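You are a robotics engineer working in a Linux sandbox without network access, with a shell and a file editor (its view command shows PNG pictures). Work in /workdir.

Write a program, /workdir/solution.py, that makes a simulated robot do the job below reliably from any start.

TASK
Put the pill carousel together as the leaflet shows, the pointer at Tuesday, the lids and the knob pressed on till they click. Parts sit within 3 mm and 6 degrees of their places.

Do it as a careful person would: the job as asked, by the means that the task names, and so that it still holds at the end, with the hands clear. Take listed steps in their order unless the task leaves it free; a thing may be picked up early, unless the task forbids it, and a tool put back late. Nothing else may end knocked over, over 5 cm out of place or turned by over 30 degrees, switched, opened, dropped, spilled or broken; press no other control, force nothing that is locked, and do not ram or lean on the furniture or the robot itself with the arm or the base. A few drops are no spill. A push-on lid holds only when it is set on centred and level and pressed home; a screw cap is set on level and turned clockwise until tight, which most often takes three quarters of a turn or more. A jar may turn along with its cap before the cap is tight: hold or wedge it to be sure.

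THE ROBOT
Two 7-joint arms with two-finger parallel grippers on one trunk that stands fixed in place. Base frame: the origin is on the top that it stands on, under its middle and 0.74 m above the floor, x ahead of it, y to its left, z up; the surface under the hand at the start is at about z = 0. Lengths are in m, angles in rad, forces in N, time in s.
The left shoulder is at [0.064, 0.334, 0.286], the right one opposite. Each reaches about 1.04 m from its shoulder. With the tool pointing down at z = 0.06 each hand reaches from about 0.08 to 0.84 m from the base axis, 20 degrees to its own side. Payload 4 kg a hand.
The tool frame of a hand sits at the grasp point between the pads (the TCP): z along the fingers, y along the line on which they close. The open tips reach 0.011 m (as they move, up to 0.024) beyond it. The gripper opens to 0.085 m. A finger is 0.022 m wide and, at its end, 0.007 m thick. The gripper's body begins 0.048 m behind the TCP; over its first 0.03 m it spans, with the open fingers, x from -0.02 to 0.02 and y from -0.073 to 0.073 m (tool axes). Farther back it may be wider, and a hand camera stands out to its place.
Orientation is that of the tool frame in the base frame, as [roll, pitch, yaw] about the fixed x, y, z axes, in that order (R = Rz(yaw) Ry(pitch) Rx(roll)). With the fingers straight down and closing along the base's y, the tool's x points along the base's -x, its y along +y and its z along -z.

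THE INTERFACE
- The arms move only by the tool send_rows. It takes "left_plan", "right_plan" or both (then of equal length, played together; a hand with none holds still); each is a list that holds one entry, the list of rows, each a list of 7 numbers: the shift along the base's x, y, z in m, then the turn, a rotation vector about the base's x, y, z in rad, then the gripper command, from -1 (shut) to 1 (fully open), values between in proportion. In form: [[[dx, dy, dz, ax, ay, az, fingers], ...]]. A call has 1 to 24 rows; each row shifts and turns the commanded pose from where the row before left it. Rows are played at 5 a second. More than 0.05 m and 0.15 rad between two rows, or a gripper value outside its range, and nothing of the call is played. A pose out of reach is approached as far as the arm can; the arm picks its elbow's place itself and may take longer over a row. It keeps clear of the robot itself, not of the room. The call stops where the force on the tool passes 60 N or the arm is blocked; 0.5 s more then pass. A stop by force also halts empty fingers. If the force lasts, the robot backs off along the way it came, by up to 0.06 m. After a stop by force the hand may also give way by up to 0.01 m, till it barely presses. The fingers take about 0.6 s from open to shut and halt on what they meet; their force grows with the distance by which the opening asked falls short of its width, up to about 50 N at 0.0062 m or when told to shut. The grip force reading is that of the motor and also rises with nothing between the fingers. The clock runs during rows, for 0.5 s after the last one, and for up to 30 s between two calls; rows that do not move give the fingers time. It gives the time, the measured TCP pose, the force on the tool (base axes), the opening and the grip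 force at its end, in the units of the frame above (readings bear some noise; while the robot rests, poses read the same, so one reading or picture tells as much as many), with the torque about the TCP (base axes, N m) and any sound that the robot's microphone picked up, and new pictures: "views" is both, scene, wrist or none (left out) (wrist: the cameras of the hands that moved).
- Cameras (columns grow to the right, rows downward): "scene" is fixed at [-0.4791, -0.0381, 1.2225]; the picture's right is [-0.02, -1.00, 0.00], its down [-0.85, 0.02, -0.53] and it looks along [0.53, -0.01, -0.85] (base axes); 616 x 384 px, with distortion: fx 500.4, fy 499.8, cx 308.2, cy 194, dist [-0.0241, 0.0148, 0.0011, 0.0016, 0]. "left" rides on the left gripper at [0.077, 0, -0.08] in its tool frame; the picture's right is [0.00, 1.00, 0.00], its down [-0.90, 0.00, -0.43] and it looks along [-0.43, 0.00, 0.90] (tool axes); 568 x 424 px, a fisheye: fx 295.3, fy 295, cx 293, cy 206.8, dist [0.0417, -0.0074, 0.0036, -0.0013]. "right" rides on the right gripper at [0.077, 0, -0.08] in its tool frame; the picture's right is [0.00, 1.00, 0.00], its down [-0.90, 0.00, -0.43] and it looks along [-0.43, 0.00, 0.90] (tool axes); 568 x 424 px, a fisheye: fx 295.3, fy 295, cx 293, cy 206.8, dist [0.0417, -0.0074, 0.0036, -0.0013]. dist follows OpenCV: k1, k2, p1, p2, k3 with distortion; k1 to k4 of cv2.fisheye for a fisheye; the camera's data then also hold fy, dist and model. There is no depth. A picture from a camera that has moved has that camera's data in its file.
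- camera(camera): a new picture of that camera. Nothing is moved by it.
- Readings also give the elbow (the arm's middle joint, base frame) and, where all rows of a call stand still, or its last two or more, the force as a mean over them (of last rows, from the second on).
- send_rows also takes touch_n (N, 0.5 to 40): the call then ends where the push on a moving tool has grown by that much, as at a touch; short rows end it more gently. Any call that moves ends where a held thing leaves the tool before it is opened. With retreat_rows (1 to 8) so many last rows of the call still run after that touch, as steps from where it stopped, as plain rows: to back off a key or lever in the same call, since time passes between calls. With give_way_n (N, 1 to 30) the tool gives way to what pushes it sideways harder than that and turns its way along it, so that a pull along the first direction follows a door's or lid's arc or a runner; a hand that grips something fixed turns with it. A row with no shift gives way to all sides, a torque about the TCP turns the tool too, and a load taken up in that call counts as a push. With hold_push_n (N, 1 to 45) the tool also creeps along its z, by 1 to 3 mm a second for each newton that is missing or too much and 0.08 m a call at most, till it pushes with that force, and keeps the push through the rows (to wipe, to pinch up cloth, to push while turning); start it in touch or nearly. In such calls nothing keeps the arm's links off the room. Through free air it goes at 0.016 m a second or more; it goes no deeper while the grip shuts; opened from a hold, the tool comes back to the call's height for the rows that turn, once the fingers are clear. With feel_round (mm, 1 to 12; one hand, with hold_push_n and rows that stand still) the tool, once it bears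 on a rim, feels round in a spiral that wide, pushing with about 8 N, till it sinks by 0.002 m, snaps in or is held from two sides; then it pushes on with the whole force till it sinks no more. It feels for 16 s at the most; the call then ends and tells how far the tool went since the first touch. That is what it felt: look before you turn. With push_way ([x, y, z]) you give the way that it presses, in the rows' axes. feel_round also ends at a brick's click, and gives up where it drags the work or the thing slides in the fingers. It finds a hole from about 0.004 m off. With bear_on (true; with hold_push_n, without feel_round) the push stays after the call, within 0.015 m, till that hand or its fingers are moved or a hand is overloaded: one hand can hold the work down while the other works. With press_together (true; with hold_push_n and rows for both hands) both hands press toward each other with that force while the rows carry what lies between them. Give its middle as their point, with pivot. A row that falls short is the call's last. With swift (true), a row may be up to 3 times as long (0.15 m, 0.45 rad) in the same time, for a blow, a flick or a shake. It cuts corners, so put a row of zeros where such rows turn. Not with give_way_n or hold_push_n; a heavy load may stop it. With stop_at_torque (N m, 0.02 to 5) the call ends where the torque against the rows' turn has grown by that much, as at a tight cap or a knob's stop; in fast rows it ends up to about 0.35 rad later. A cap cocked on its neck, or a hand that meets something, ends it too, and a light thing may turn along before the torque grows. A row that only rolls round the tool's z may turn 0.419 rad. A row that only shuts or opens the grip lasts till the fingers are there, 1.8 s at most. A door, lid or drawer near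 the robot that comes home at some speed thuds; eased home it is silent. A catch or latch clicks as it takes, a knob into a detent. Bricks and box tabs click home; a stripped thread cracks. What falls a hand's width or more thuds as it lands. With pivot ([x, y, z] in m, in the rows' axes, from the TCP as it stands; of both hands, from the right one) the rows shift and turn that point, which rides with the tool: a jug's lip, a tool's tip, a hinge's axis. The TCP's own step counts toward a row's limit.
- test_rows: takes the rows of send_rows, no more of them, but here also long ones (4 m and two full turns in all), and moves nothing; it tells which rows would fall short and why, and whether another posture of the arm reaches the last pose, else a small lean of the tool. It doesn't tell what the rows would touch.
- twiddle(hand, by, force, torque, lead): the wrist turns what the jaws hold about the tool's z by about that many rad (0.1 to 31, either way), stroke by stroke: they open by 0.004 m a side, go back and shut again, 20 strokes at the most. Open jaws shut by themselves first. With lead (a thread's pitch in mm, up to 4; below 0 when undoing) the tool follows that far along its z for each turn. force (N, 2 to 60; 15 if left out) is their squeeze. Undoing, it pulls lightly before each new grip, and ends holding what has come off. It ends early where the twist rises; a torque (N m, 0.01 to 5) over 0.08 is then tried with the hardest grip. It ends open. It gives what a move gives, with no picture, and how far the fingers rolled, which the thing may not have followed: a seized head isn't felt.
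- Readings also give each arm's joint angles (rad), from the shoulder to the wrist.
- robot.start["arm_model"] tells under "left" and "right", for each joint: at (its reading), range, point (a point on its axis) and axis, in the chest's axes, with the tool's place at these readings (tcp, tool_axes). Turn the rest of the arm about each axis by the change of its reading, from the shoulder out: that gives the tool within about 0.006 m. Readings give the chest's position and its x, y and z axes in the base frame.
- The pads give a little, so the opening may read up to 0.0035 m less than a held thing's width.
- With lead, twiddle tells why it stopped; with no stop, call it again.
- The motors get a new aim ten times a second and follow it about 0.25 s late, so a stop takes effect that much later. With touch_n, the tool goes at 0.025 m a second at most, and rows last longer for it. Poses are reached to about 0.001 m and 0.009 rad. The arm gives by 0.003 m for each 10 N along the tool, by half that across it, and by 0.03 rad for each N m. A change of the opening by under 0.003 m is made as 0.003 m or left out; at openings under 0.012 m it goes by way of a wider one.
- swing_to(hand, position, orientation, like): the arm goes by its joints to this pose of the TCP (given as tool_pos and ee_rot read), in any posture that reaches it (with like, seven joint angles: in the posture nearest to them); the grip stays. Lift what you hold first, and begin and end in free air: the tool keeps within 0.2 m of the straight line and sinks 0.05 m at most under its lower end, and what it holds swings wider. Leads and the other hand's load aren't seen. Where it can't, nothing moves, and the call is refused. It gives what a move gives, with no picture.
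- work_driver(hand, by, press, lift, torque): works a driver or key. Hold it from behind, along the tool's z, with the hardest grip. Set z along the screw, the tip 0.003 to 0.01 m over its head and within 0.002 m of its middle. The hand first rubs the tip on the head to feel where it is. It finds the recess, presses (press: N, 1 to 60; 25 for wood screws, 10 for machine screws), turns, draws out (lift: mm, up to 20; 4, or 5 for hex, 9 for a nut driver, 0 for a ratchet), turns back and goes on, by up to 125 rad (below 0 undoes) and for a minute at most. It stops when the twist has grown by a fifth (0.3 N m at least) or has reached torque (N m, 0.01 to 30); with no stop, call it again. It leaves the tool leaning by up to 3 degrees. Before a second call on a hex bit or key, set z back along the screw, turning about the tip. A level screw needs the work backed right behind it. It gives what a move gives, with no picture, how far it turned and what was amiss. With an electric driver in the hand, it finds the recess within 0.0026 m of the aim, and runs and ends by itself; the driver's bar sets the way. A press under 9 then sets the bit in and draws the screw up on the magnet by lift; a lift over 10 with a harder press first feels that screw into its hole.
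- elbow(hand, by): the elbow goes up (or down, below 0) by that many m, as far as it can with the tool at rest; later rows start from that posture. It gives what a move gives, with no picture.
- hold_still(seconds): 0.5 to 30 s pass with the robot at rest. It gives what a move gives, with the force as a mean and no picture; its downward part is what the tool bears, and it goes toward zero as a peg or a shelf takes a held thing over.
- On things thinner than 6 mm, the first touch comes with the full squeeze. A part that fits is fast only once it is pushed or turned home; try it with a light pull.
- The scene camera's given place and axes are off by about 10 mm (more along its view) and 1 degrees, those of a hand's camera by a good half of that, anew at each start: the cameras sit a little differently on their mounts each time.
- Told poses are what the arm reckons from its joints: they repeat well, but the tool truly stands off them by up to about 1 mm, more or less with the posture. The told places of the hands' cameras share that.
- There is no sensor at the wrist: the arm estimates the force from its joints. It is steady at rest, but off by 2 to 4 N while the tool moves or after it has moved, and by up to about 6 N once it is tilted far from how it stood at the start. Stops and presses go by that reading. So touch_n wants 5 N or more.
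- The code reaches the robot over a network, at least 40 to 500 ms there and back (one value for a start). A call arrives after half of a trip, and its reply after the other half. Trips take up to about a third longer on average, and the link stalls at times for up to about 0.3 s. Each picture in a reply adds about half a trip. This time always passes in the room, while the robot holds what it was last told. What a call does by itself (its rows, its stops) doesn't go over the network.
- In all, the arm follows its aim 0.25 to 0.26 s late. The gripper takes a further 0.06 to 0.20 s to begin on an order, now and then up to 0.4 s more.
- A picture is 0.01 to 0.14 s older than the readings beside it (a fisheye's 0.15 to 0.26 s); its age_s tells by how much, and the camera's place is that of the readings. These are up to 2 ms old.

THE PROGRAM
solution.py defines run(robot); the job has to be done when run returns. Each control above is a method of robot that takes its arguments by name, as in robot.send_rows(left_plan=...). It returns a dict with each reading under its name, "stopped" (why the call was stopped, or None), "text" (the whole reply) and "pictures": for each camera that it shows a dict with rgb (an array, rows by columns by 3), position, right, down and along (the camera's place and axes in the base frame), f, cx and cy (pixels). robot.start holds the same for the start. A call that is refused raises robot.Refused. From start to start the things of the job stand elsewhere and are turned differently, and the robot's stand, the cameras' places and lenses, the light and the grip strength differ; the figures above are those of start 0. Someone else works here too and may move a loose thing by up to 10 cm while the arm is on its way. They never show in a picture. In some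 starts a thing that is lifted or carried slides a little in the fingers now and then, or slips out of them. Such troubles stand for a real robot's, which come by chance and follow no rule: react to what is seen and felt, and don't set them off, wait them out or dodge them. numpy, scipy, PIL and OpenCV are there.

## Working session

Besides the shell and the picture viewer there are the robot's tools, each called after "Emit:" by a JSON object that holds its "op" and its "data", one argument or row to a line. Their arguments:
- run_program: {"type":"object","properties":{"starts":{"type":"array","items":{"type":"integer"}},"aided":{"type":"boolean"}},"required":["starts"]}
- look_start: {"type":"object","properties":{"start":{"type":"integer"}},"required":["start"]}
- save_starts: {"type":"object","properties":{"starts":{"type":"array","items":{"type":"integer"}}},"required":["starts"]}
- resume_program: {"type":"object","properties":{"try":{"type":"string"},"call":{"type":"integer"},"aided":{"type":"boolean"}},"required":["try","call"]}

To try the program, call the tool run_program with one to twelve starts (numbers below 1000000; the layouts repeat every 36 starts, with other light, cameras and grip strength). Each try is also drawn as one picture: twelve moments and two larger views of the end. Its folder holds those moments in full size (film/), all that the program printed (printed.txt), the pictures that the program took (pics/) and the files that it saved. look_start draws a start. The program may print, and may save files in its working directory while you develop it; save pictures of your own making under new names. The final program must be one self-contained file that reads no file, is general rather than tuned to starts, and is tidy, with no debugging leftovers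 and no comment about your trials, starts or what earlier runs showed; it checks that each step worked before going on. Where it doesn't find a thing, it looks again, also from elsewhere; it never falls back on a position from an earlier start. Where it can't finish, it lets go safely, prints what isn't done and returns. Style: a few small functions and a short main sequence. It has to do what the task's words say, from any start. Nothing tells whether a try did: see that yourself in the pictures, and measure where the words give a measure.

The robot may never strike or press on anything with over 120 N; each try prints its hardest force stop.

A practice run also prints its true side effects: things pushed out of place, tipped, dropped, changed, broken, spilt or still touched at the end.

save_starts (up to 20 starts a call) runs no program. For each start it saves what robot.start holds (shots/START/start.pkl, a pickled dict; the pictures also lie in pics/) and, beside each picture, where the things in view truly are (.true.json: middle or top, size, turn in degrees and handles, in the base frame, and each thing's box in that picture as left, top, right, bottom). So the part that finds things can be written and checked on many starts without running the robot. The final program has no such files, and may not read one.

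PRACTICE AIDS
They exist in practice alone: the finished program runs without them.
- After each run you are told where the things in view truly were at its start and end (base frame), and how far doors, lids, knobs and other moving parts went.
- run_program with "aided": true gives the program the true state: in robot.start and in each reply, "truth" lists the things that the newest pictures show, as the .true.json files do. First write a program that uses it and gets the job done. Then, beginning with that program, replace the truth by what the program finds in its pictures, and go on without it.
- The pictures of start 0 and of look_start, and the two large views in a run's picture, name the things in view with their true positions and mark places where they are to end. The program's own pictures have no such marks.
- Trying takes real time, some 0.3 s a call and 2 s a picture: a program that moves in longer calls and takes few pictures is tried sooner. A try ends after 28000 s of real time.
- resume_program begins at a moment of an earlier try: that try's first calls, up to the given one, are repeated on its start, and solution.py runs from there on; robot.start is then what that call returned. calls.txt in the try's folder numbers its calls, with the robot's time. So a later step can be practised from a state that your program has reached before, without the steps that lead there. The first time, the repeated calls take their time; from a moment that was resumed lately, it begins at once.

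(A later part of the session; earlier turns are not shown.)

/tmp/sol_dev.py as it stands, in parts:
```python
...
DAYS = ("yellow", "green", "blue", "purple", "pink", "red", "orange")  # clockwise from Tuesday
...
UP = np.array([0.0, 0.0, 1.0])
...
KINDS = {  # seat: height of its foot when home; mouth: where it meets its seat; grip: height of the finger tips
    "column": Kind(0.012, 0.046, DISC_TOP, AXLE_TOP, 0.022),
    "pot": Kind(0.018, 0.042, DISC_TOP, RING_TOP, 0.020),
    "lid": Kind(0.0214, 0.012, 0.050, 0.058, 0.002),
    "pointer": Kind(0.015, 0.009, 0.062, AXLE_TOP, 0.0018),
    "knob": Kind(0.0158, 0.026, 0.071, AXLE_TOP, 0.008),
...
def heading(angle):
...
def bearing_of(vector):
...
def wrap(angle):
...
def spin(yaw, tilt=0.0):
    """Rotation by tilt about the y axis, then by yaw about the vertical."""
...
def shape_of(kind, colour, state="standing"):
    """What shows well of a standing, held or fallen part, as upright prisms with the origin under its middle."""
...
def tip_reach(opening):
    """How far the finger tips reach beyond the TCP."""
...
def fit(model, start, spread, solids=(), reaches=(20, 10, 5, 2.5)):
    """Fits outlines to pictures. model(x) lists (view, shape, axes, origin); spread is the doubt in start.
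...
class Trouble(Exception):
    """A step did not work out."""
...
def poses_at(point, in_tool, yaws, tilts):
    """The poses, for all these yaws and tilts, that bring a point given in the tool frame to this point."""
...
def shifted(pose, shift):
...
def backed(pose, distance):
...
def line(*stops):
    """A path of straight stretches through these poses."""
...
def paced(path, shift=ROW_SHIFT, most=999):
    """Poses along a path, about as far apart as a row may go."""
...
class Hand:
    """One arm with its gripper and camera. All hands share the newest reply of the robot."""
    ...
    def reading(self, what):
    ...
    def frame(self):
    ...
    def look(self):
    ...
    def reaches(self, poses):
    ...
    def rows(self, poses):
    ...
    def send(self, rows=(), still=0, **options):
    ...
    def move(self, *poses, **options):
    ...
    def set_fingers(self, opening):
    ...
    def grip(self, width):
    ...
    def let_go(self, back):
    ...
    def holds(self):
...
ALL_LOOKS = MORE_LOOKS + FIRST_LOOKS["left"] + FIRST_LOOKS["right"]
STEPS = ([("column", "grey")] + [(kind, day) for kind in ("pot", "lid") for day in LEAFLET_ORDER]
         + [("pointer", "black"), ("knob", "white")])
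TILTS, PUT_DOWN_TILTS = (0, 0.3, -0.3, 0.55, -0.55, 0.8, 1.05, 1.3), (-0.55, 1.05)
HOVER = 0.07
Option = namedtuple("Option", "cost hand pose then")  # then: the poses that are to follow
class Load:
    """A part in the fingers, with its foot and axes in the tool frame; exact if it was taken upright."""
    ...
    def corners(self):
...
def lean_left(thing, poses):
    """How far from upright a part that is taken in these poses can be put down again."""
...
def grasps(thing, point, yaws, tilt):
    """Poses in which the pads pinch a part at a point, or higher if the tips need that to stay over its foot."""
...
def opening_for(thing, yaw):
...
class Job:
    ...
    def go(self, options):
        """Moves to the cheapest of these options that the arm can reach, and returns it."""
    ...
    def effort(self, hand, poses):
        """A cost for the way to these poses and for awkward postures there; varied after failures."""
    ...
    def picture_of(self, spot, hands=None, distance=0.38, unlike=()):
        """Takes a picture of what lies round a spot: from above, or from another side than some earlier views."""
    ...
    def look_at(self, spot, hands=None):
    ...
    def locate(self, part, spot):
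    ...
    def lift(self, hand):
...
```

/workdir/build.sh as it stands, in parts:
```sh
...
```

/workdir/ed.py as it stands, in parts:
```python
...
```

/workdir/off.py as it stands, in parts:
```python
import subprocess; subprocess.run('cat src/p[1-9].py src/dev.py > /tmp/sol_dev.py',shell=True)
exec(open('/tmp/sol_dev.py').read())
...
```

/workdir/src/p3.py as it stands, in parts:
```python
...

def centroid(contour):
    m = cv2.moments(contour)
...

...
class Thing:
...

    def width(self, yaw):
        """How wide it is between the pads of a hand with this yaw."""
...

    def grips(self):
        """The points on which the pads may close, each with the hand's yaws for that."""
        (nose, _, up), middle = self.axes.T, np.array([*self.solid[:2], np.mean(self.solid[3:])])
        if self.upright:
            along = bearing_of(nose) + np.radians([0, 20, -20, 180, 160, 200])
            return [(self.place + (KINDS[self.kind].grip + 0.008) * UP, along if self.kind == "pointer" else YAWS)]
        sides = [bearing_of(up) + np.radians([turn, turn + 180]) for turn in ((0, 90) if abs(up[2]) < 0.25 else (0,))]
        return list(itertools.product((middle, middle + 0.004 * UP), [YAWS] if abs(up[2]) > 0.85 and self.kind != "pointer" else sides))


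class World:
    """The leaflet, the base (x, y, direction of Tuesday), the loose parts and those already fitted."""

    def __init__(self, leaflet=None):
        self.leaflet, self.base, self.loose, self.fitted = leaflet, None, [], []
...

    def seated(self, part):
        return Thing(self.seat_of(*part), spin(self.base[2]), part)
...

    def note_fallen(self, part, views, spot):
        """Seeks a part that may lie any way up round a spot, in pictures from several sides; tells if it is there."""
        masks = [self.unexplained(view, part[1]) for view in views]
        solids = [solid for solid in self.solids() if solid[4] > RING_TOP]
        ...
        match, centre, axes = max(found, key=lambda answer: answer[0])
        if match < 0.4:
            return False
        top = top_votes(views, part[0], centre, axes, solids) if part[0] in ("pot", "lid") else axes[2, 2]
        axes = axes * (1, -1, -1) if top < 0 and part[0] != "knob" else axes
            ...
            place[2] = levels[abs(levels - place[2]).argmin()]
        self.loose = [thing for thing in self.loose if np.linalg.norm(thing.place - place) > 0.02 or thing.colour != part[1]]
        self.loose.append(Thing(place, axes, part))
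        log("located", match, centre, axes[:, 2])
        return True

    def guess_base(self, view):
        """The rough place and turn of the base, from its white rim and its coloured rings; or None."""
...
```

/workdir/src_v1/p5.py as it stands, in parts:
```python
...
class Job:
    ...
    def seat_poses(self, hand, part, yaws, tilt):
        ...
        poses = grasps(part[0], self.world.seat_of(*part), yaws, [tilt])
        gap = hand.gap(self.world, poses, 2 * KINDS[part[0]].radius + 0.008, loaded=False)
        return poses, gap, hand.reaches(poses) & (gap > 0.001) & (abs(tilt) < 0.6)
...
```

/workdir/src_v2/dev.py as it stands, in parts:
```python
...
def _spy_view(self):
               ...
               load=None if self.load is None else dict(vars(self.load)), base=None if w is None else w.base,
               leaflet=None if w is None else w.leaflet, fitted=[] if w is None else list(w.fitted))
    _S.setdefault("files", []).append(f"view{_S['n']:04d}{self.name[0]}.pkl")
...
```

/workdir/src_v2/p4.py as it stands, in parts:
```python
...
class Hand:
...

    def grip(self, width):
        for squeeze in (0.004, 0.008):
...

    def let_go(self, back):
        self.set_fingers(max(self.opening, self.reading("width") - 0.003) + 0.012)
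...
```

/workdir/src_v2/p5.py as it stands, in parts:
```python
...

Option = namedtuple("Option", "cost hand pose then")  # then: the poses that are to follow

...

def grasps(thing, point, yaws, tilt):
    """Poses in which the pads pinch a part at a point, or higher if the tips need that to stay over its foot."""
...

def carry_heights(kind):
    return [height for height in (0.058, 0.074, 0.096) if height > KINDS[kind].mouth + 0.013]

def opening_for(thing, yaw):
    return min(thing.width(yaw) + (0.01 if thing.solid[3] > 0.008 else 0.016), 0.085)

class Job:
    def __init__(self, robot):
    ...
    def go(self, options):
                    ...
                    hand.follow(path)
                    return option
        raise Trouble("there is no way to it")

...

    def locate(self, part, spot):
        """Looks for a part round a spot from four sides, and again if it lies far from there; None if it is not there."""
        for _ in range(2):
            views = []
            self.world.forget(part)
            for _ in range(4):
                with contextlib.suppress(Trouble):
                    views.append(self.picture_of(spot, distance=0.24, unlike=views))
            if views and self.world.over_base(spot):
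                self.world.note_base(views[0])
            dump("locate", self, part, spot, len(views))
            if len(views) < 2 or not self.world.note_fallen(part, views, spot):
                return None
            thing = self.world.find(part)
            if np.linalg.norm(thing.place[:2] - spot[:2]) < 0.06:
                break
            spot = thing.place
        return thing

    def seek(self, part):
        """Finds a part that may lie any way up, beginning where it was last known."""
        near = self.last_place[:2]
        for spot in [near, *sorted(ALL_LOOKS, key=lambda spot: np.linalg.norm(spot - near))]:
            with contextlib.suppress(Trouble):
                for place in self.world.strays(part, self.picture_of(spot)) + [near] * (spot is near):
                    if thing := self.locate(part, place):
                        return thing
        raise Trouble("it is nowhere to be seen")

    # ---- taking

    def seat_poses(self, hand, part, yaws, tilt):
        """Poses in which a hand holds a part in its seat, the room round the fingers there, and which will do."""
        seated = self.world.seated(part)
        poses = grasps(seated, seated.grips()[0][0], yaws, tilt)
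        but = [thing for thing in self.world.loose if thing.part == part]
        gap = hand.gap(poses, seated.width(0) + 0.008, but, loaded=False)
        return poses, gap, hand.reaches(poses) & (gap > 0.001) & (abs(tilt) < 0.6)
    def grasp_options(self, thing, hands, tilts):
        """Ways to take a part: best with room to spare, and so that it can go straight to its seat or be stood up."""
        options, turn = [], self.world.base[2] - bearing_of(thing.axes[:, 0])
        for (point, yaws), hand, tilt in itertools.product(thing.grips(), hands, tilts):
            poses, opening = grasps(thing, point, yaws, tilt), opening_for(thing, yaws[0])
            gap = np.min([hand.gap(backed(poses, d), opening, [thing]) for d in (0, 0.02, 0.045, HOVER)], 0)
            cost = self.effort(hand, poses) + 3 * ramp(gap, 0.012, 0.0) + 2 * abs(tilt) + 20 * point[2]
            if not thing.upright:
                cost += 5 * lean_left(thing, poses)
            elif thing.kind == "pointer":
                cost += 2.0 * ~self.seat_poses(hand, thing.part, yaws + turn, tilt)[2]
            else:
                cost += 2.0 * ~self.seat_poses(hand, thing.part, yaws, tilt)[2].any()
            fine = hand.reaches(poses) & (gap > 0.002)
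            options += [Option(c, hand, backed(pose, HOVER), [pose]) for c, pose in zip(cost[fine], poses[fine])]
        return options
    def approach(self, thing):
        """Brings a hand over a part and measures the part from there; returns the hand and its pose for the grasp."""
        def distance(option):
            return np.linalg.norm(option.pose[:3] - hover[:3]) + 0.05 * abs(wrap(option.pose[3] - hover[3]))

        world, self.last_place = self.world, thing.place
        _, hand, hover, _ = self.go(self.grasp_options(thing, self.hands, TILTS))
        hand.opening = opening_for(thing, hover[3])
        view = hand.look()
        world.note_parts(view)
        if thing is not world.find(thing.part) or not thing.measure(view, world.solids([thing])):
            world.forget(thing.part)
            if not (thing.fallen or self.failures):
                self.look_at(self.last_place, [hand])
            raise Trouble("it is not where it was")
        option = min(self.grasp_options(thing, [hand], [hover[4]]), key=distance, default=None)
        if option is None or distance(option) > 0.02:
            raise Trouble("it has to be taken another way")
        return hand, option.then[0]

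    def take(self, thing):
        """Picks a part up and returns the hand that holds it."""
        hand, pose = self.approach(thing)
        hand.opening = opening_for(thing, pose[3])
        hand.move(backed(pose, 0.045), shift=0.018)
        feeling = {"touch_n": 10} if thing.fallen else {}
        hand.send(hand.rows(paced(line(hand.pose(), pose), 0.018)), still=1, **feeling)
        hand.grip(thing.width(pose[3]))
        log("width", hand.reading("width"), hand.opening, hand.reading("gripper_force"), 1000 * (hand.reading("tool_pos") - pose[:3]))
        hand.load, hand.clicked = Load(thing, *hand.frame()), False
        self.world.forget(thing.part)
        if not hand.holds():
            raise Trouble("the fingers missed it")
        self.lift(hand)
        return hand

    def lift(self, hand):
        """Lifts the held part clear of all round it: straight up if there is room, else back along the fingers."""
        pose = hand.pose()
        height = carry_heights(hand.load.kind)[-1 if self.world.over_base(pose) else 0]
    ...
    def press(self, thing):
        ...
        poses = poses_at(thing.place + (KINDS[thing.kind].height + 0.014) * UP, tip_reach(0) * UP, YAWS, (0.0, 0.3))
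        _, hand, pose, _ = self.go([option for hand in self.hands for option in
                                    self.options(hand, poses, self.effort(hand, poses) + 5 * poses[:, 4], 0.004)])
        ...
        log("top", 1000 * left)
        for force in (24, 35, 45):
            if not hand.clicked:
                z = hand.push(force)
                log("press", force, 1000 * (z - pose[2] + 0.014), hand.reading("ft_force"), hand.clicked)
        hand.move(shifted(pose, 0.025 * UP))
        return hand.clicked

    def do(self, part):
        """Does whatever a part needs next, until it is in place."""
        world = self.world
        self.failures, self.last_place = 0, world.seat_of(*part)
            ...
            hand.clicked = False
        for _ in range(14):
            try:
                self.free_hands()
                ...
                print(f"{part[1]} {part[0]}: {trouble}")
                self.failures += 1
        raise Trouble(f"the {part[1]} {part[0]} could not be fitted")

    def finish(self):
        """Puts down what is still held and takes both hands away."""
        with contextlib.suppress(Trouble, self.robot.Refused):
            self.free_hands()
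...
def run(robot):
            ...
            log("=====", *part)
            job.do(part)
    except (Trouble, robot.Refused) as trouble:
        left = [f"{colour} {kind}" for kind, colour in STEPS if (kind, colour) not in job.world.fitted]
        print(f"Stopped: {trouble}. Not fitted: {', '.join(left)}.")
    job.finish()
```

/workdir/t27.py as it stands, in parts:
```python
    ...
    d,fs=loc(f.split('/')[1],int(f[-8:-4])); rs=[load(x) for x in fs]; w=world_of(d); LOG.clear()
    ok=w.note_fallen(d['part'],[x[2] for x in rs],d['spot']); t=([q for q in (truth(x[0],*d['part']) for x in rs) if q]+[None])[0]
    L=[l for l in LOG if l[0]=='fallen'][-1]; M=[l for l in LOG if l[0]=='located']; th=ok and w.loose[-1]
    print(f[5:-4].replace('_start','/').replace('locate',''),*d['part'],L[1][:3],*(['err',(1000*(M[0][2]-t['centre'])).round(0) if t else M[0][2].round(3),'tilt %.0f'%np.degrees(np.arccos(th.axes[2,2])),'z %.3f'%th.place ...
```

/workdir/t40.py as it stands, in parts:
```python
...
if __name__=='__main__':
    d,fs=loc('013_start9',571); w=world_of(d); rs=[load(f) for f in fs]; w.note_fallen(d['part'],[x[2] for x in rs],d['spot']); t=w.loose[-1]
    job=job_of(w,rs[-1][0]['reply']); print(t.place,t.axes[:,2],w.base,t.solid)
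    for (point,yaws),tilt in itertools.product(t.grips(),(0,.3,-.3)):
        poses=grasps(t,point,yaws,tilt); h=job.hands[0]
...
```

View /workdir/v/a.png

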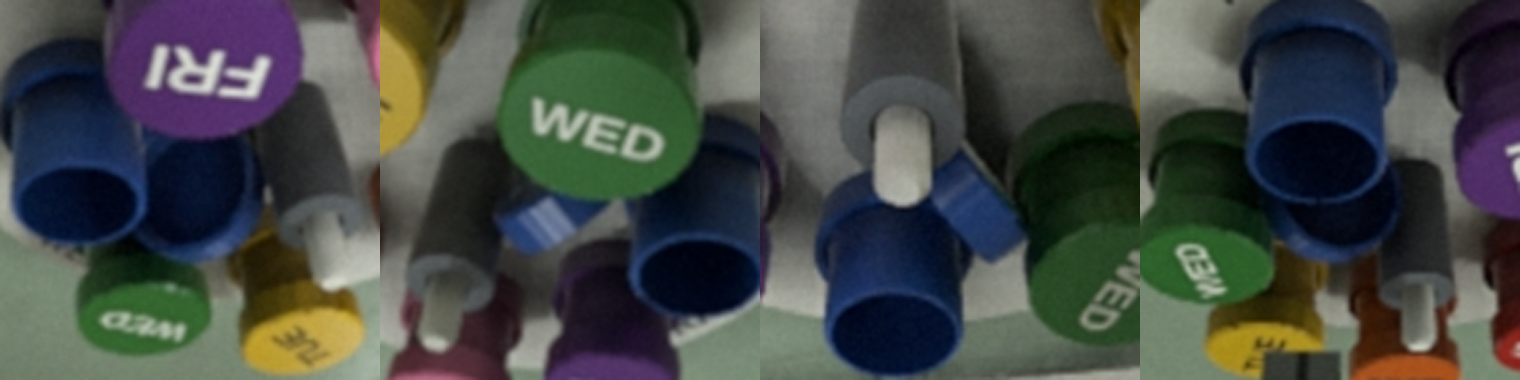

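```bash
cd /workdir; python3 - <<'E'
from ed import *
# ---- p3
between('p3','    def grips(self):','class World:','''    def grips(self):
        """The points on which the pads may close, each with the hand's yaws for that."""
        (nose, _, up), middle = self.axes.T, np.array([*self.solid[:2], np.mean(self.solid[3:])])
        if self.upright:
            along = bearing_of(nose) + np.radians([0, 20, -20, 180, 160, 200])
            return [(self.place + (KINDS[self.kind].grip + 0.008) * UP, along if self.kind == "pointer" else YAWS)]
        if abs(up[2]) > 0.85 and self.kind != "pointer":
            return [(middle, YAWS), (middle + 0.004 * UP, YAWS)]
        sides = bearing_of(up) + np.radians([0, 90] if abs(up[2]) < (0.6 if self.kind == "lid" else 0.25) else [0])
        return [(middle + higher * UP + aside * heading(yaw), yaw + np.array([0, np.pi])) for yaw in sides
                for higher in (0, 0.004, 0.4 * (middle[2] - self.solid[3]) + 0.003) for aside in (0, 0.007, -0.007)]


''')
between('p3','    def note_fallen(self','        masks = [self.unexplained','''    def find_fallen(self, part, views, spot):
        """Seeks a part that may lie any way up round a spot, in pictures from several sides: the match and the thing."""
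''')
sub('p3','''        if match < 0.4:
            return False
''','')
between('p3','''        self.loose = [thing for thing in self.loose if np.linalg.norm(thing.place - place) > 0.02''','    def guess_base','''        log("located", match, centre, axes[:, 2])
        return match, Thing(place, axes, part)

''')
sub('p3','''    def seated(self, part):''','''    def add(self, thing):
        self.loose = [t for t in self.loose if t.colour != thing.colour or np.linalg.norm(t.place - thing.place) > 0.02] + [thing]
        return thing

    def seated(self, part):''')
# ---- p4
between('p4','    def grip(self, width):','    def let_go(','''    def grip(self, width, doubt):
        """Closes the fingers step by step; tells whether they hold something of about this width."""
        for squeeze in np.arange(0.004, doubt + 0.005, 0.004):
            self.set_fingers(max(width - squeeze, 0))
            if self.holds():
                return abs(self.reading("width") - width) < doubt
        return False

''')
# ---- p5
between('p5','    def locate(self, part, spot):','    # ---- taking','''    def locate(self, part, spot):
        """Looks for a part round a spot from four sides, and again if it lies far from there: the match and the thing."""
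        for _ in range(2):
            views = []
            for _ in range(4):
                with contextlib.suppress(Trouble):
                    views.append(self.picture_of(spot, distance=0.24, unlike=views))
            if len(views) < 2:
                return 0, None
            if self.world.over_base(spot):
                self.world.note_base(views[0])
            dump("locate", self, part, spot, len(views))
            match, thing = self.world.find_fallen(part, views, spot)
            if match < 0.3 or np.linalg.norm(thing.place[:2] - spot[:2]) < 0.06:
                break
            spot = thing.place
        return match, thing

    def seek(self, part):
        """Finds a part that may lie any way up, from where it was last known; the poorer the match, the longer it looks."""
        near = self.last_place[:2]
        best = self.locate(part, near)
        for count, spot in enumerate([near, *sorted(ALL_LOOKS, key=lambda spot: np.linalg.norm(spot - near))]):
            if best[0] > max(0.55 - 0.04 * count, 0.3):
                return self.world.add(best[1])
            with contextlib.suppress(Trouble):
                for place in self.world.strays(part, self.picture_of(spot)):
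                    best = max(best, self.locate(part, place), key=lambda found: found[0]) if best[0] < 0.55 else best
        self.failures += 4
        raise Trouble("it is nowhere to be seen")

''')
sub('p5','''        options, turn = [], self.world.base[2] - bearing_of(thing.axes[:, 0])
''','''        options, turn = [], self.world.base[2] - bearing_of(thing.axes[:, 0])
        room = 0.002 - 0.002 * thing.fallen * np.clip(self.failures - 2, 0, 3)
''')
sub('p5','''+ 2 * abs(tilt) + 20 * point[2]
            if not thing.upright:
                cost += 5 * lean_left(thing, poses)''','''+ 2 * abs(tilt)
            if not thing.upright:
                cost += 5 * lean_left(thing, poses) + 60 * np.linalg.norm(point - thing.grips()[0][0])''')
sub('p5','(gap > 0.002)\n            options += [Option(c, hand, backed','(gap > room)\n            options += [Option(c, hand, backed')
between('p5','        def distance(option):','    def lift(self, hand):','''        def distance(option):
            moved = thing.place - self.last_place
            return np.linalg.norm(option.pose[:3] - hover[:3] - moved) + 0.05 * abs(wrap(option.pose[3] - hover[3]))

        world, self.last_place = self.world, thing.place
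        _, hand, hover, _ = self.go(self.grasp_options(thing, self.hands, TILTS))
        hand.opening = opening_for(thing, hover[3])
        view = hand.look()
        world.note_parts(view)
        if thing is not world.find(thing.part) or not thing.measure(view, world.solids([thing])):
            world.forget(thing.part)
            if not (thing.fallen or self.failures):
                self.look_at(self.last_place, [hand])
            raise Trouble("it is not where it was")
        option = min(self.grasp_options(thing, [hand], [hover[4]]), key=distance, default=None)
        if option is None or max(distance(option), np.linalg.norm(thing.place - self.last_place)) > 0.02:
            raise Trouble("it has to be taken another way")
        return hand, option.then[0]

    def take(self, thing):
        """Picks a part up and returns the hand that holds it."""
        hand, pose = self.approach(thing)
        hand.opening = opening_for(thing, pose[3])
        hand.move(backed(pose, 0.045), shift=0.018)
        feeling = {"touch_n": 10} if thing.fallen else {}
        hand.send(hand.rows(paced(line(hand.pose(), pose), 0.018)), still=1, **feeling)
        self.world.forget(thing.part)
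        held = hand.grip(thing.width(pose[3]), 0.004 if thing.upright else 0.024)
        log("width", hand.reading("width"), hand.opening, hand.reading("gripper_force"), 1000 * (hand.reading("tool_pos") - pose[:3]))
        if not held:
            hand.let_go(HOVER)
            raise Trouble("the fingers missed it")
        hand.load, hand.clicked = Load(thing, *hand.frame()), False
        self.lift(hand)
        return hand

''')
sub('p5','''        for force in (24, 35, 45):
            if not hand.clicked:''','''        for force in (24, 35, 45):
            if left > -0.003 and not hand.clicked:''')
sub('p5','''        hand.move(shifted(pose, 0.025 * UP))
        return hand.clicked
''','''        hand.move(shifted(pose, 0.025 * UP))
        if left <= -0.003:
            self.world.forget(thing.part)
            raise Trouble("it is not in its seat")
        return hand.clicked
''')
sub('p5','''        for _ in range(14):
            try:''','''        for _ in range(24):
            try:''')
sub('p5','''                self.failures += 1
        raise Trouble(f"the {part[1]}''','''                self.failures += 1
                if self.failures > 13:
                    break
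                if self.failures % 6 == 0:
                    world.forget(part)
        raise Trouble(f"the {part[1]}''')
sub('p5','''    def finish(self):''','''    def turn_pointer(self, pointer):
        """Pinches the pointer's head and swings it round the axle to Tuesday."""
        axle, start = pointer.place + 0.011 * UP, bearing_of(pointer.axes[:, 0])
        yaws, options = np.linspace(start, start + wrap(self.world.base[2] - start), 8), []
        for hand, way in itertools.product(self.hands, (1, -1)):
            arc = poses_at(axle, np.array([-0.033 * way, 0, tip_reach(0.024) - 0.008]), yaws + (way < 0) * np.pi, 0.0)
            if hand.reaches(arc).all():
                options.append(Option(self.effort(hand, arc).max(), hand, backed(arc[0], HOVER), list(arc)))
        _, hand, _, arc = self.go(options)
        hand.set_fingers(0.036)
        hand.move(arc[0], shift=0.018)
        if hand.grip(0.024, 0.008):
            hand.move(*arc, shift=0.005)
        hand.let_go(HOVER)

    def check(self):
        """Looks the whole carousel over, and turns the pointer back if it has moved."""
        world = self.world
        for self.failures in range(6):
            with contextlib.suppress(Trouble):
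                view = self.picture_of(world.base[:2], distance=0.3)
                found = world.note_base(view)
                pointer = world.pointer_in(view)
                log("check", found, pointer and wrap(bearing_of(pointer.axes[:, 0]) - world.base[2]), tr("pointer", "black"), tr("base", "carousel"))
                if found and pointer and not world.is_home(pointer):
                    self.turn_pointer(pointer)
                elif found and pointer and all(world.shows_lid(view, day) for day in DAYS):
                    return
        raise Trouble("the finished carousel does not look right")

    def finish(self):''')
sub('p3','''    def guess_base(self''','''    def pointer_in(self, view):
        """The fitted pointer, turned as a picture shows it; or None."""
        seat, yaws = self.seat_of("pointer", "black"), np.radians(np.arange(0, 360, 4))
        arrow = np.array([(x, y, 0.009) for x in (0.022, 0.026, 0.031, 0.035, 0.04) for y in (-0.004, 0, 0.004)])
        hits = view.shows("black", seat + arrow @ spin(yaws).transpose(0, 2, 1)).mean(1)
        ...

    def guess_base(self''')
sub('p5','''            job.do(part)
''','''            job.do(part)
        job.check()
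''')
E
ls runs/012_start4 | tail -5; ls runs/012_start4/film
```

```text
view0395r.pkl
view0402r.pkl
view0411r.pkl
view0417l.pkl
view0424l.pkl
00_0s.png
01_37s.png
02_65s.png
03_102s.png
04_130s.png
05_187s.png
06_236s.png
07_332s.png
08_416s.png
09_575s.png
10_676s.png
11_757s.png
```

```bash
cd /workdir; python3 - <<'E'
from ed import *
between('p3','    def pointer_in(self','    def guess_base(self','''    def pointer_in(self, view):
        """The fitted pointer, turned as a picture shows it; or None."""
        part, seat = ("pointer", "black"), self.seat_of("pointer", "black")
        fits = [fit(lambda x: [(view, shape_of(*part), spin(x[2]), seat + x * (1, 1, 0))], [0, 0, self.base[2] + turn],
                    np.array([0.001, 0.001, 0.15]), self.carousel_solids(), (8, 4, 2.5)) for turn in np.arange(0, 6.2, 0.25)]
        x, share = max(fits, key=lambda answer: answer[1])
        log("pointer", x, share, sorted(round(float(f[1]), 2) for f in fits)[-5:])
        return Thing(seat, spin(x[2]), part) if share > 0.45 else None

    def shows_lid(self, view, day):
        return view.shows(day, self.seat_of("lid", day) + 0.018 * heading(YAWS) + KINDS["lid"].height * UP).mean() > 0.5

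''')
sub('p5','''        print(f"Stopped: {trouble}. Not fitted: {', '.join(left)}.")''','''        print(f"Stopped: {trouble}. Not fitted: {', '.join(left) or 'nothing'}.")''')
s=open('src/dev.py').read()
s=s.replace("leaflet=None if w is None else w.leaflet, fitted=[] if w is None else list(w.fitted))","leaflet=None if w is None else w.leaflet, fitted=[] if w is None else list(w.fitted),\n               loose=[] if w is None else [(t.place, t.axes, t.part, t.votes[t.part]) for t in w.loose])")
open('src/dev.py','w').write(s)
s=open('t27.py').read()
s=s.replace("ok=w.note_fallen(d['part'],[x[2] for x in rs],d['spot']);","m,th=w.find_fallen(d['part'],[x[2] for x in rs],d['spot']); ok=m>.3;").replace("; th=ok and w.loose[-1]","")
open('t27.py','w').write(s)
s=open('t40.py').read()
s=s.replace("w.note_fallen(d['part'],[x[2] for x in rs],d['spot']); t=w.loose[-1]","t=w.add(w.find_fallen(d['part'],[x[2] for x in rs],d['spot'])[1])")
s=s[:s.index("    for (point,yaws)")]+'''    for job.failures in (0,3,5):
        O=sorted(job.grasp_options(t,job.hands,TILTS),key=lambda o:o.cost); print(len(O),[(round(o.cost,1),o.then[0].round(3).tolist()) for o in O[:3]])
'''
open('t40.py','w').write(s)
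E
time python3 t40.py; python3 t23.py
```

```text
[0.3747 0.0328 0.043 ] [-0.2987  0.8525 -0.4291] [0.3394 0.0341 1.4889] (0.3728792724609375, 0.037931785583496094, 0.022195453643798827, np.float64(0.01854257580558876), np.float64(0.06227453414341208))
0 []
0 []
50 [(np.float64(13.2), [0.366, 0.036, 0.056, 3.479, 0.0]), (np.float64(13.4), [0.371, 0.037, 0.067, 6.62, -0.3]), (np.float64(13.4), [0.362, 0.034, 0.059, 3.479, -0.3])]
{'ok': 885, 'false blackpointer': 4, 'miss greenpot': 6, 'false greycolumn': 11, 'false orangelid': 1, 'false orangepot': 1, 'miss greenlid': 1, 'false yellowpot': 1}
pot 100 share [0.55 0.64 0.79] err [1.2 2.4 3.7] []
column 12 share [0.49 0.54 0.62] err [0.8 2.3 2.3] [(np.float64(0.49), np.float64(2.3), 'grey', '012_start4/view0067l.pkl')]
lid 87 share [0.81 0.86 0.95] err [1.1 2.7 3.3] []
pointer 13 share [0.62 0.66 0.8 ] err [1.  2.2 2.5] []
real	0m6.284s
user	0m6.313s
sys	0m0.148s
```

```bash
cd /workdir; python3 - <<'E'
from ed import *
between('p3','    def width(self, yaw):','class World:','''    def span(self, yaw, height):
        """The middle and the width of what lies between the pads of a hand with this yaw that pinches at this height."""
        across = self.corners[self.corners[:, 2] > min(height, self.solid[4]) - 0.009] @ heading(yaw + np.pi / 2)
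        return (across.min() + across.max()) / 2, np.ptp(across)

    def grips(self):
        """The points on which the pads may close, best first, each with the hand's yaws and the width there."""
        (nose, _, up), kind = self.axes.T, KINDS[self.kind]
        middle, grips = np.array([*self.solid[:2], np.mean(self.solid[3:])]), []
        if self.upright:
            along = bearing_of(nose) + np.radians([0, 20, -20, 180, 160, 200])
            return [Grip(self.place + (kind.grip + 0.008) * UP, along if self.kind == "pointer" else YAWS, 2 * kind.radius)]
        if abs(up[2]) > 0.85 and self.kind != "pointer":
            return [Grip(middle + higher * UP, YAWS, 2 * self.solid[2]) for higher in (0, 0.004)]
        sides = bearing_of(up) + np.radians([0, 90] if abs(up[2]) < (0.6 if self.kind == "lid" else 0.25) else [0])
        for yaw, higher, aside in itertools.product(sides, (0, 0.2, 0.55), (0, 0.007, -0.007)):
            point, closing = middle + higher * (middle[2] - self.solid[3]) * UP + aside * heading(yaw), heading(yaw + np.pi / 2)
            centre, width = self.span(yaw, point[2])
            grips.append(Grip(point + (centre - point @ closing) * closing, yaw + np.array([0, np.pi]), width))
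        return grips


''')
sub('p3','''def centroid(contour):''','''Grip = namedtuple("Grip", "point yaws width")


def centroid(contour):''')
sub('p5','''Option = namedtuple("Option", "cost hand pose then")  # then: the poses that are to follow''','''Option = namedtuple("Option", "cost hand pose then width", defaults=[0])  # then: the poses that are to follow''')
between('p5','def grasps(','def carry_heights','''def grasps(thing, grip, tilt):
    """Poses in which the pads pinch a part, higher up if the tips need that to stay over its foot."""
    height = max(grip.point[2], thing.solid[3] + 0.002 + 0.011 * abs(np.sin(tilt)) + 0.008 * np.cos(tilt))
    return poses_at(np.array([*grip.point[:2], height]), (tip_reach(grip.width) - 0.008) * UP, grip.yaws, tilt)


''')
between('p5','def opening_for(','class Job','''def opening_for(thing, width):
    return width + (0.01 if thing.solid[3] > 0.008 else 0.016)


''')
sub('p5','poses = grasps(seated, seated.grips()[0][0], yaws, tilt)','poses = grasps(seated, seated.grips()[0]._replace(yaws=yaws), tilt)')
sub('p5','seated.width(0) + 0.008','2 * KINDS[part[0]].radius + 0.008')
between('p5','        for (point, yaws), hand, tilt in','            gap = np.min([hand.gap(backed(poses, d)','''        grips = thing.grips()
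        for grip, hand, tilt in itertools.product(grips, hands, tilts):
            poses, opening = grasps(thing, grip, tilt), opening_for(thing, grip.width)
''')
sub('p5','60 * np.linalg.norm(point - thing.grips()[0][0])','60 * np.linalg.norm(grip.point - grips[0].point)')
sub('p5','thing.part, yaws + turn, tilt)','thing.part, grip.yaws + turn, tilt)')
sub('p5','self.seat_poses(hand, thing.part, yaws, tilt)[2].any()','self.seat_poses(hand, thing.part, YAWS, tilt)[2].any()')
sub('p5','Option(c, hand, backed(pose, HOVER), [pose]) for','Option(c, hand, backed(pose, HOVER), [pose], grip.width) for')
sub('p5','''returns the hand and its pose for the grasp."""''','''returns the option for the grasp."""''')
sub('p5','''        _, hand, hover, _ = self.go(self.grasp_options(thing, self.hands, TILTS))
        hand.opening = opening_for(thing, hover[3])
''','''        _, hand, hover, _, width = self.go(self.grasp_options(thing, self.hands, TILTS))
        hand.opening = opening_for(thing, width)
''')
sub('p5','        return hand, option.then[0]\n','        return option\n')
sub('p5','''        hand, pose = self.approach(thing)
        hand.opening = opening_for(thing, pose[3])
''','''        _, hand, _, (pose,), width = self.approach(thing)
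        hand.opening = opening_for(thing, width)
''')
sub('p5','hand.grip(thing.width(pose[3]), 0.004','hand.grip(width, 0.004')
sub('p5','_, hand, pose, _ = self.go([option','_, hand, pose, *_ = self.go([option')
sub('p5','_, hand, _, arc = self.go(options)','_, hand, _, arc, _ = self.go(options)')
E
grep -n "\.width(" src/*.py; time python3 t40.py; cat src/exp.py | tail -3
```

```text
[0.3747 0.0328 0.043 ] [-0.2987  0.8525 -0.4291] [0.3394 0.0341 1.4889] (0.3728792724609375, 0.037931785583496094, 0.022195453643798827, np.float64(0.01854257580558876), np.float64(0.06227453414341208))
24 [(np.float64(12.2), [0.36, 0.039, 0.068, 3.479, -0.3]), (np.float64(12.3), [0.36, 0.039, 0.068, 3.479, -0.3]), (np.float64(12.4), [0.365, 0.04, 0.068, 3.479, 0.0])]
44 [(np.float64(12.5), [0.369, 0.042, 0.068, 6.62, -0.3]), (np.float64(12.6), [0.36, 0.039, 0.068, 3.479, -0.3]), (np.float64(12.6), [0.361, 0.037, 0.06, 3.479, -0.3])]
93 [(np.float64(12.8), [0.36, 0.039, 0.068, 6.62, 0.3]), (np.float64(12.8), [0.361, 0.037, 0.06, 3.479, -0.3]), (np.float64(12.8), [0.37, 0.039, 0.055, 6.62, -0.3])]
    return self.replies[-1]
Hand.send = _exp_send
EXP_SEED, EXP_P = 0, dict(column=0.8, pot=0.5, lid=0.4, pointer=0.9, knob=0.9)
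real	0m6.322s
user	0m6.392s
sys	0m0.106s
```

```bash
cd /workdir; cat > mkres.py <<'E'
# python3 mkres.py RUN CALL [N steps]  -> src/x.py resumes the job with the world state of the last view before CALL
import sys,glob,pickle,numpy as np
run,call=sys.argv[1],int(sys.argv[2]); N=int(sys.argv[3]) if len(sys.argv)>3 else 99
fs=[f for f in sorted(glob.glob(f'runs/{run}/view*.pkl')) if int(f[-9:-5])<=call]
R=[pickle.load(open(f,'rb')) for f in fs]; last=R[-1]
nxt=[f for f in sorted(glob.glob(f'runs/{run}/view*.pkl')) if int(f[-9:-5])>call]
fitted=pickle.load(open(nxt[0],'rb'))['fitted'] if nxt else last['fitted']
if len(sys.argv)>4: fitted=eval(sys.argv[4])
H={r['hand']:(r['mount'].tolist(),np.array(r['tint']).tolist()) for r in R}
if 'loose' in last: loose=[(p.tolist(),a.tolist(),q) for p,a,q,_ in last['loose'] if q not in fitted]
else:
    T={}
    for r in R:
        for t in r['reply'].get('truth',[]): T[tuple(t['name'].replace('pill ','').split()[::-1])]=t
    loose=[]
    for q,t in T.items():
        if q[0]=='base' or q in fitted or t['tilt']>3: continue
        y=np.radians(t['yaw']-90); c,s=float(np.cos(y)),float(np.sin(y)); k=.0163*(q[0]=='pointer')
        loose.append(([t['centre'][0]-k*c,t['centre'][1]-k*s,0.],[[c,-s,0],[s,c,0],[0,0,1]],q))
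open('src/x.py','w').write(f'''

def _resumed(robot):
    job = Job.__new__(Job); job.robot = robot; job.replies = [robot.start]; job.world = w = World(np.array({last['leaflet'].tolist()}))
    w.base = np.array({last['base'].tolist()}); w.fitted = {fitted}; job.views = []
    job.hands = [Hand(n, robot, job.replies, w) for n in SHOULDERS]; job.failures = 0; job.dice = np.random.default_rng(0); job.last_place = None
    for h in job.hands: h.mount, h.tint = map(np.array, {H}[h.name]); h.opening = float(h.reading("width"))
    w.loose = [Thing(np.array(p), np.array(a, float), q) for p, a, q in {loose}]
    _S["job"] = job
    try:
        for part in [p for p in STEPS if p not in w.fitted][:{N}]:
            log("=====", *part)
            job.do(part)
        if len(w.fitted) == len(STEPS): job.check()
    except (Trouble, robot.Refused) as trouble:
        print("Stopped", trouble)
    job.finish()
_run = _resumed
''')
print(fitted,len(loose))
E
python3 mkres.py 013_start0 186 2 "[('column','grey'),('pot','green')]"; sh build.sh dev x
```

```text
[('column', 'grey'), ('pot', 'green')] 13
1541 solution.py
```

Emit:
{"op": "resume_program", "data": {
  "try": "013_start0",
  "call": 186,
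  "aided": true
}}

```text
start 0: the program ran to its end; ended at 471 s after 98 calls; force stops 0; side effects: none; picture: runs/015_start0/film.png
truly, at the start (base frame, m): carousel base middle [0.245, -0.128, 0.04], turned 37.0 degrees; red pill pot middle [0.184, 0.295, 0.021], turned 140.0 degrees; orange pill pot middle [0.01, -0.201, 0.021], turned 167.0 degrees; yellow pill pot middle [-0.094, -0.016, 0.021], turned 45.0 degrees; green pill pot middle [0.213, 0.118, 0.021], turned -120.0 degrees; blue pill pot middle [0.119, 0.235, 0.021], turned -94.0 degrees; purple pill pot middle [0.178, 0.2, 0.021], turned 148.0 degrees; pink pill pot middle [0.056, 0.097, 0.021], turned 32.0 degrees; grey column middle [0.154, 0.066, 0.023], turned 88.0 degrees; black pointer middle [0.696, -0.306, 0.005], turned 102.0 degrees; red lid middle [0.392, -0.44, 0.006], turned 129.0 degrees; orange lid middle [0.477, -0.204, 0.006], turned -49.0 degrees; yellow lid middle [0.394, -0.262, 0.006], turned 37.0 degrees; green lid middle [0.588, -0.359, 0.006], turned 5.0 degrees; blue lid middle [0.16, -0.311, 0.006], turned 58.0 degrees; purple lid middle [0.575, -0.209, 0.006], turned -45.0 degrees
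truly, at the end (base frame, m): carousel base middle [0.245, -0.128, 0.04], turned 37.0 degrees; red pill pot middle [0.184, 0.295, 0.021], turned 140.0 degrees; orange pill pot middle [0.311, -0.129, 0.037], turned -116.0 degrees; yellow pill pot middle [0.286, -0.181, 0.037], turned 0.0 degrees; green pill pot middle [0.229, -0.191, 0.037], turned -135.0 degrees; blue pill pot middle [0.119, 0.235, 0.021], turned -94.0 degrees; purple pill pot middle [0.178, 0.2, 0.021], turned 148.0 degrees; pink pill pot middle [0.056, 0.097, 0.021], turned 32.0 degrees; grey column middle [0.246, -0.128, 0.039], turned 67.0 degrees; black pointer middle [0.696, -0.306, 0.005], turned 102.0 degrees; red lid middle [0.392, -0.44, 0.006], turned 129.0 degrees; orange lid middle [0.477, -0.204, 0.006], turned -49.0 degrees; yellow lid middle [0.394, -0.262, 0.006], turned 37.0 degrees; green lid middle [0.588, -0.359, 0.006], turned 5.0 degrees; blue lid middle [0.16, -0.311, 0.006], turned 58.0 degrees; purple lid middle [0.575, -0.209, 0.006], turned -45.0 degrees
real 165 cpu 8
```

```bash
cd /workdir; ls runs/015_start0 | grep -v "^view"; python3 sumlog.py runs/015_start0; du -sh runs; df -h . | tail -1; sh build.sh dev
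```

```text
calls.txt
film
film.png
locate0078.pkl
log.txt
pics
printed.txt
solution.py
## runs/015_start0
55 !! stopped in row 6 (left hand): the held thing left the tool []
78 fallen (0.79, 180), (0.78, 1) ([0.07, -0.2, 0.02], [0.0, 0.04], -161.0, 0)
78 located 0.793 [ 0.074 -0.200 0.021] [0. 0. 1.]
2.2G	runs
/dev/vda        252G  3.7G   78G   5% /
1523 solution.py
```

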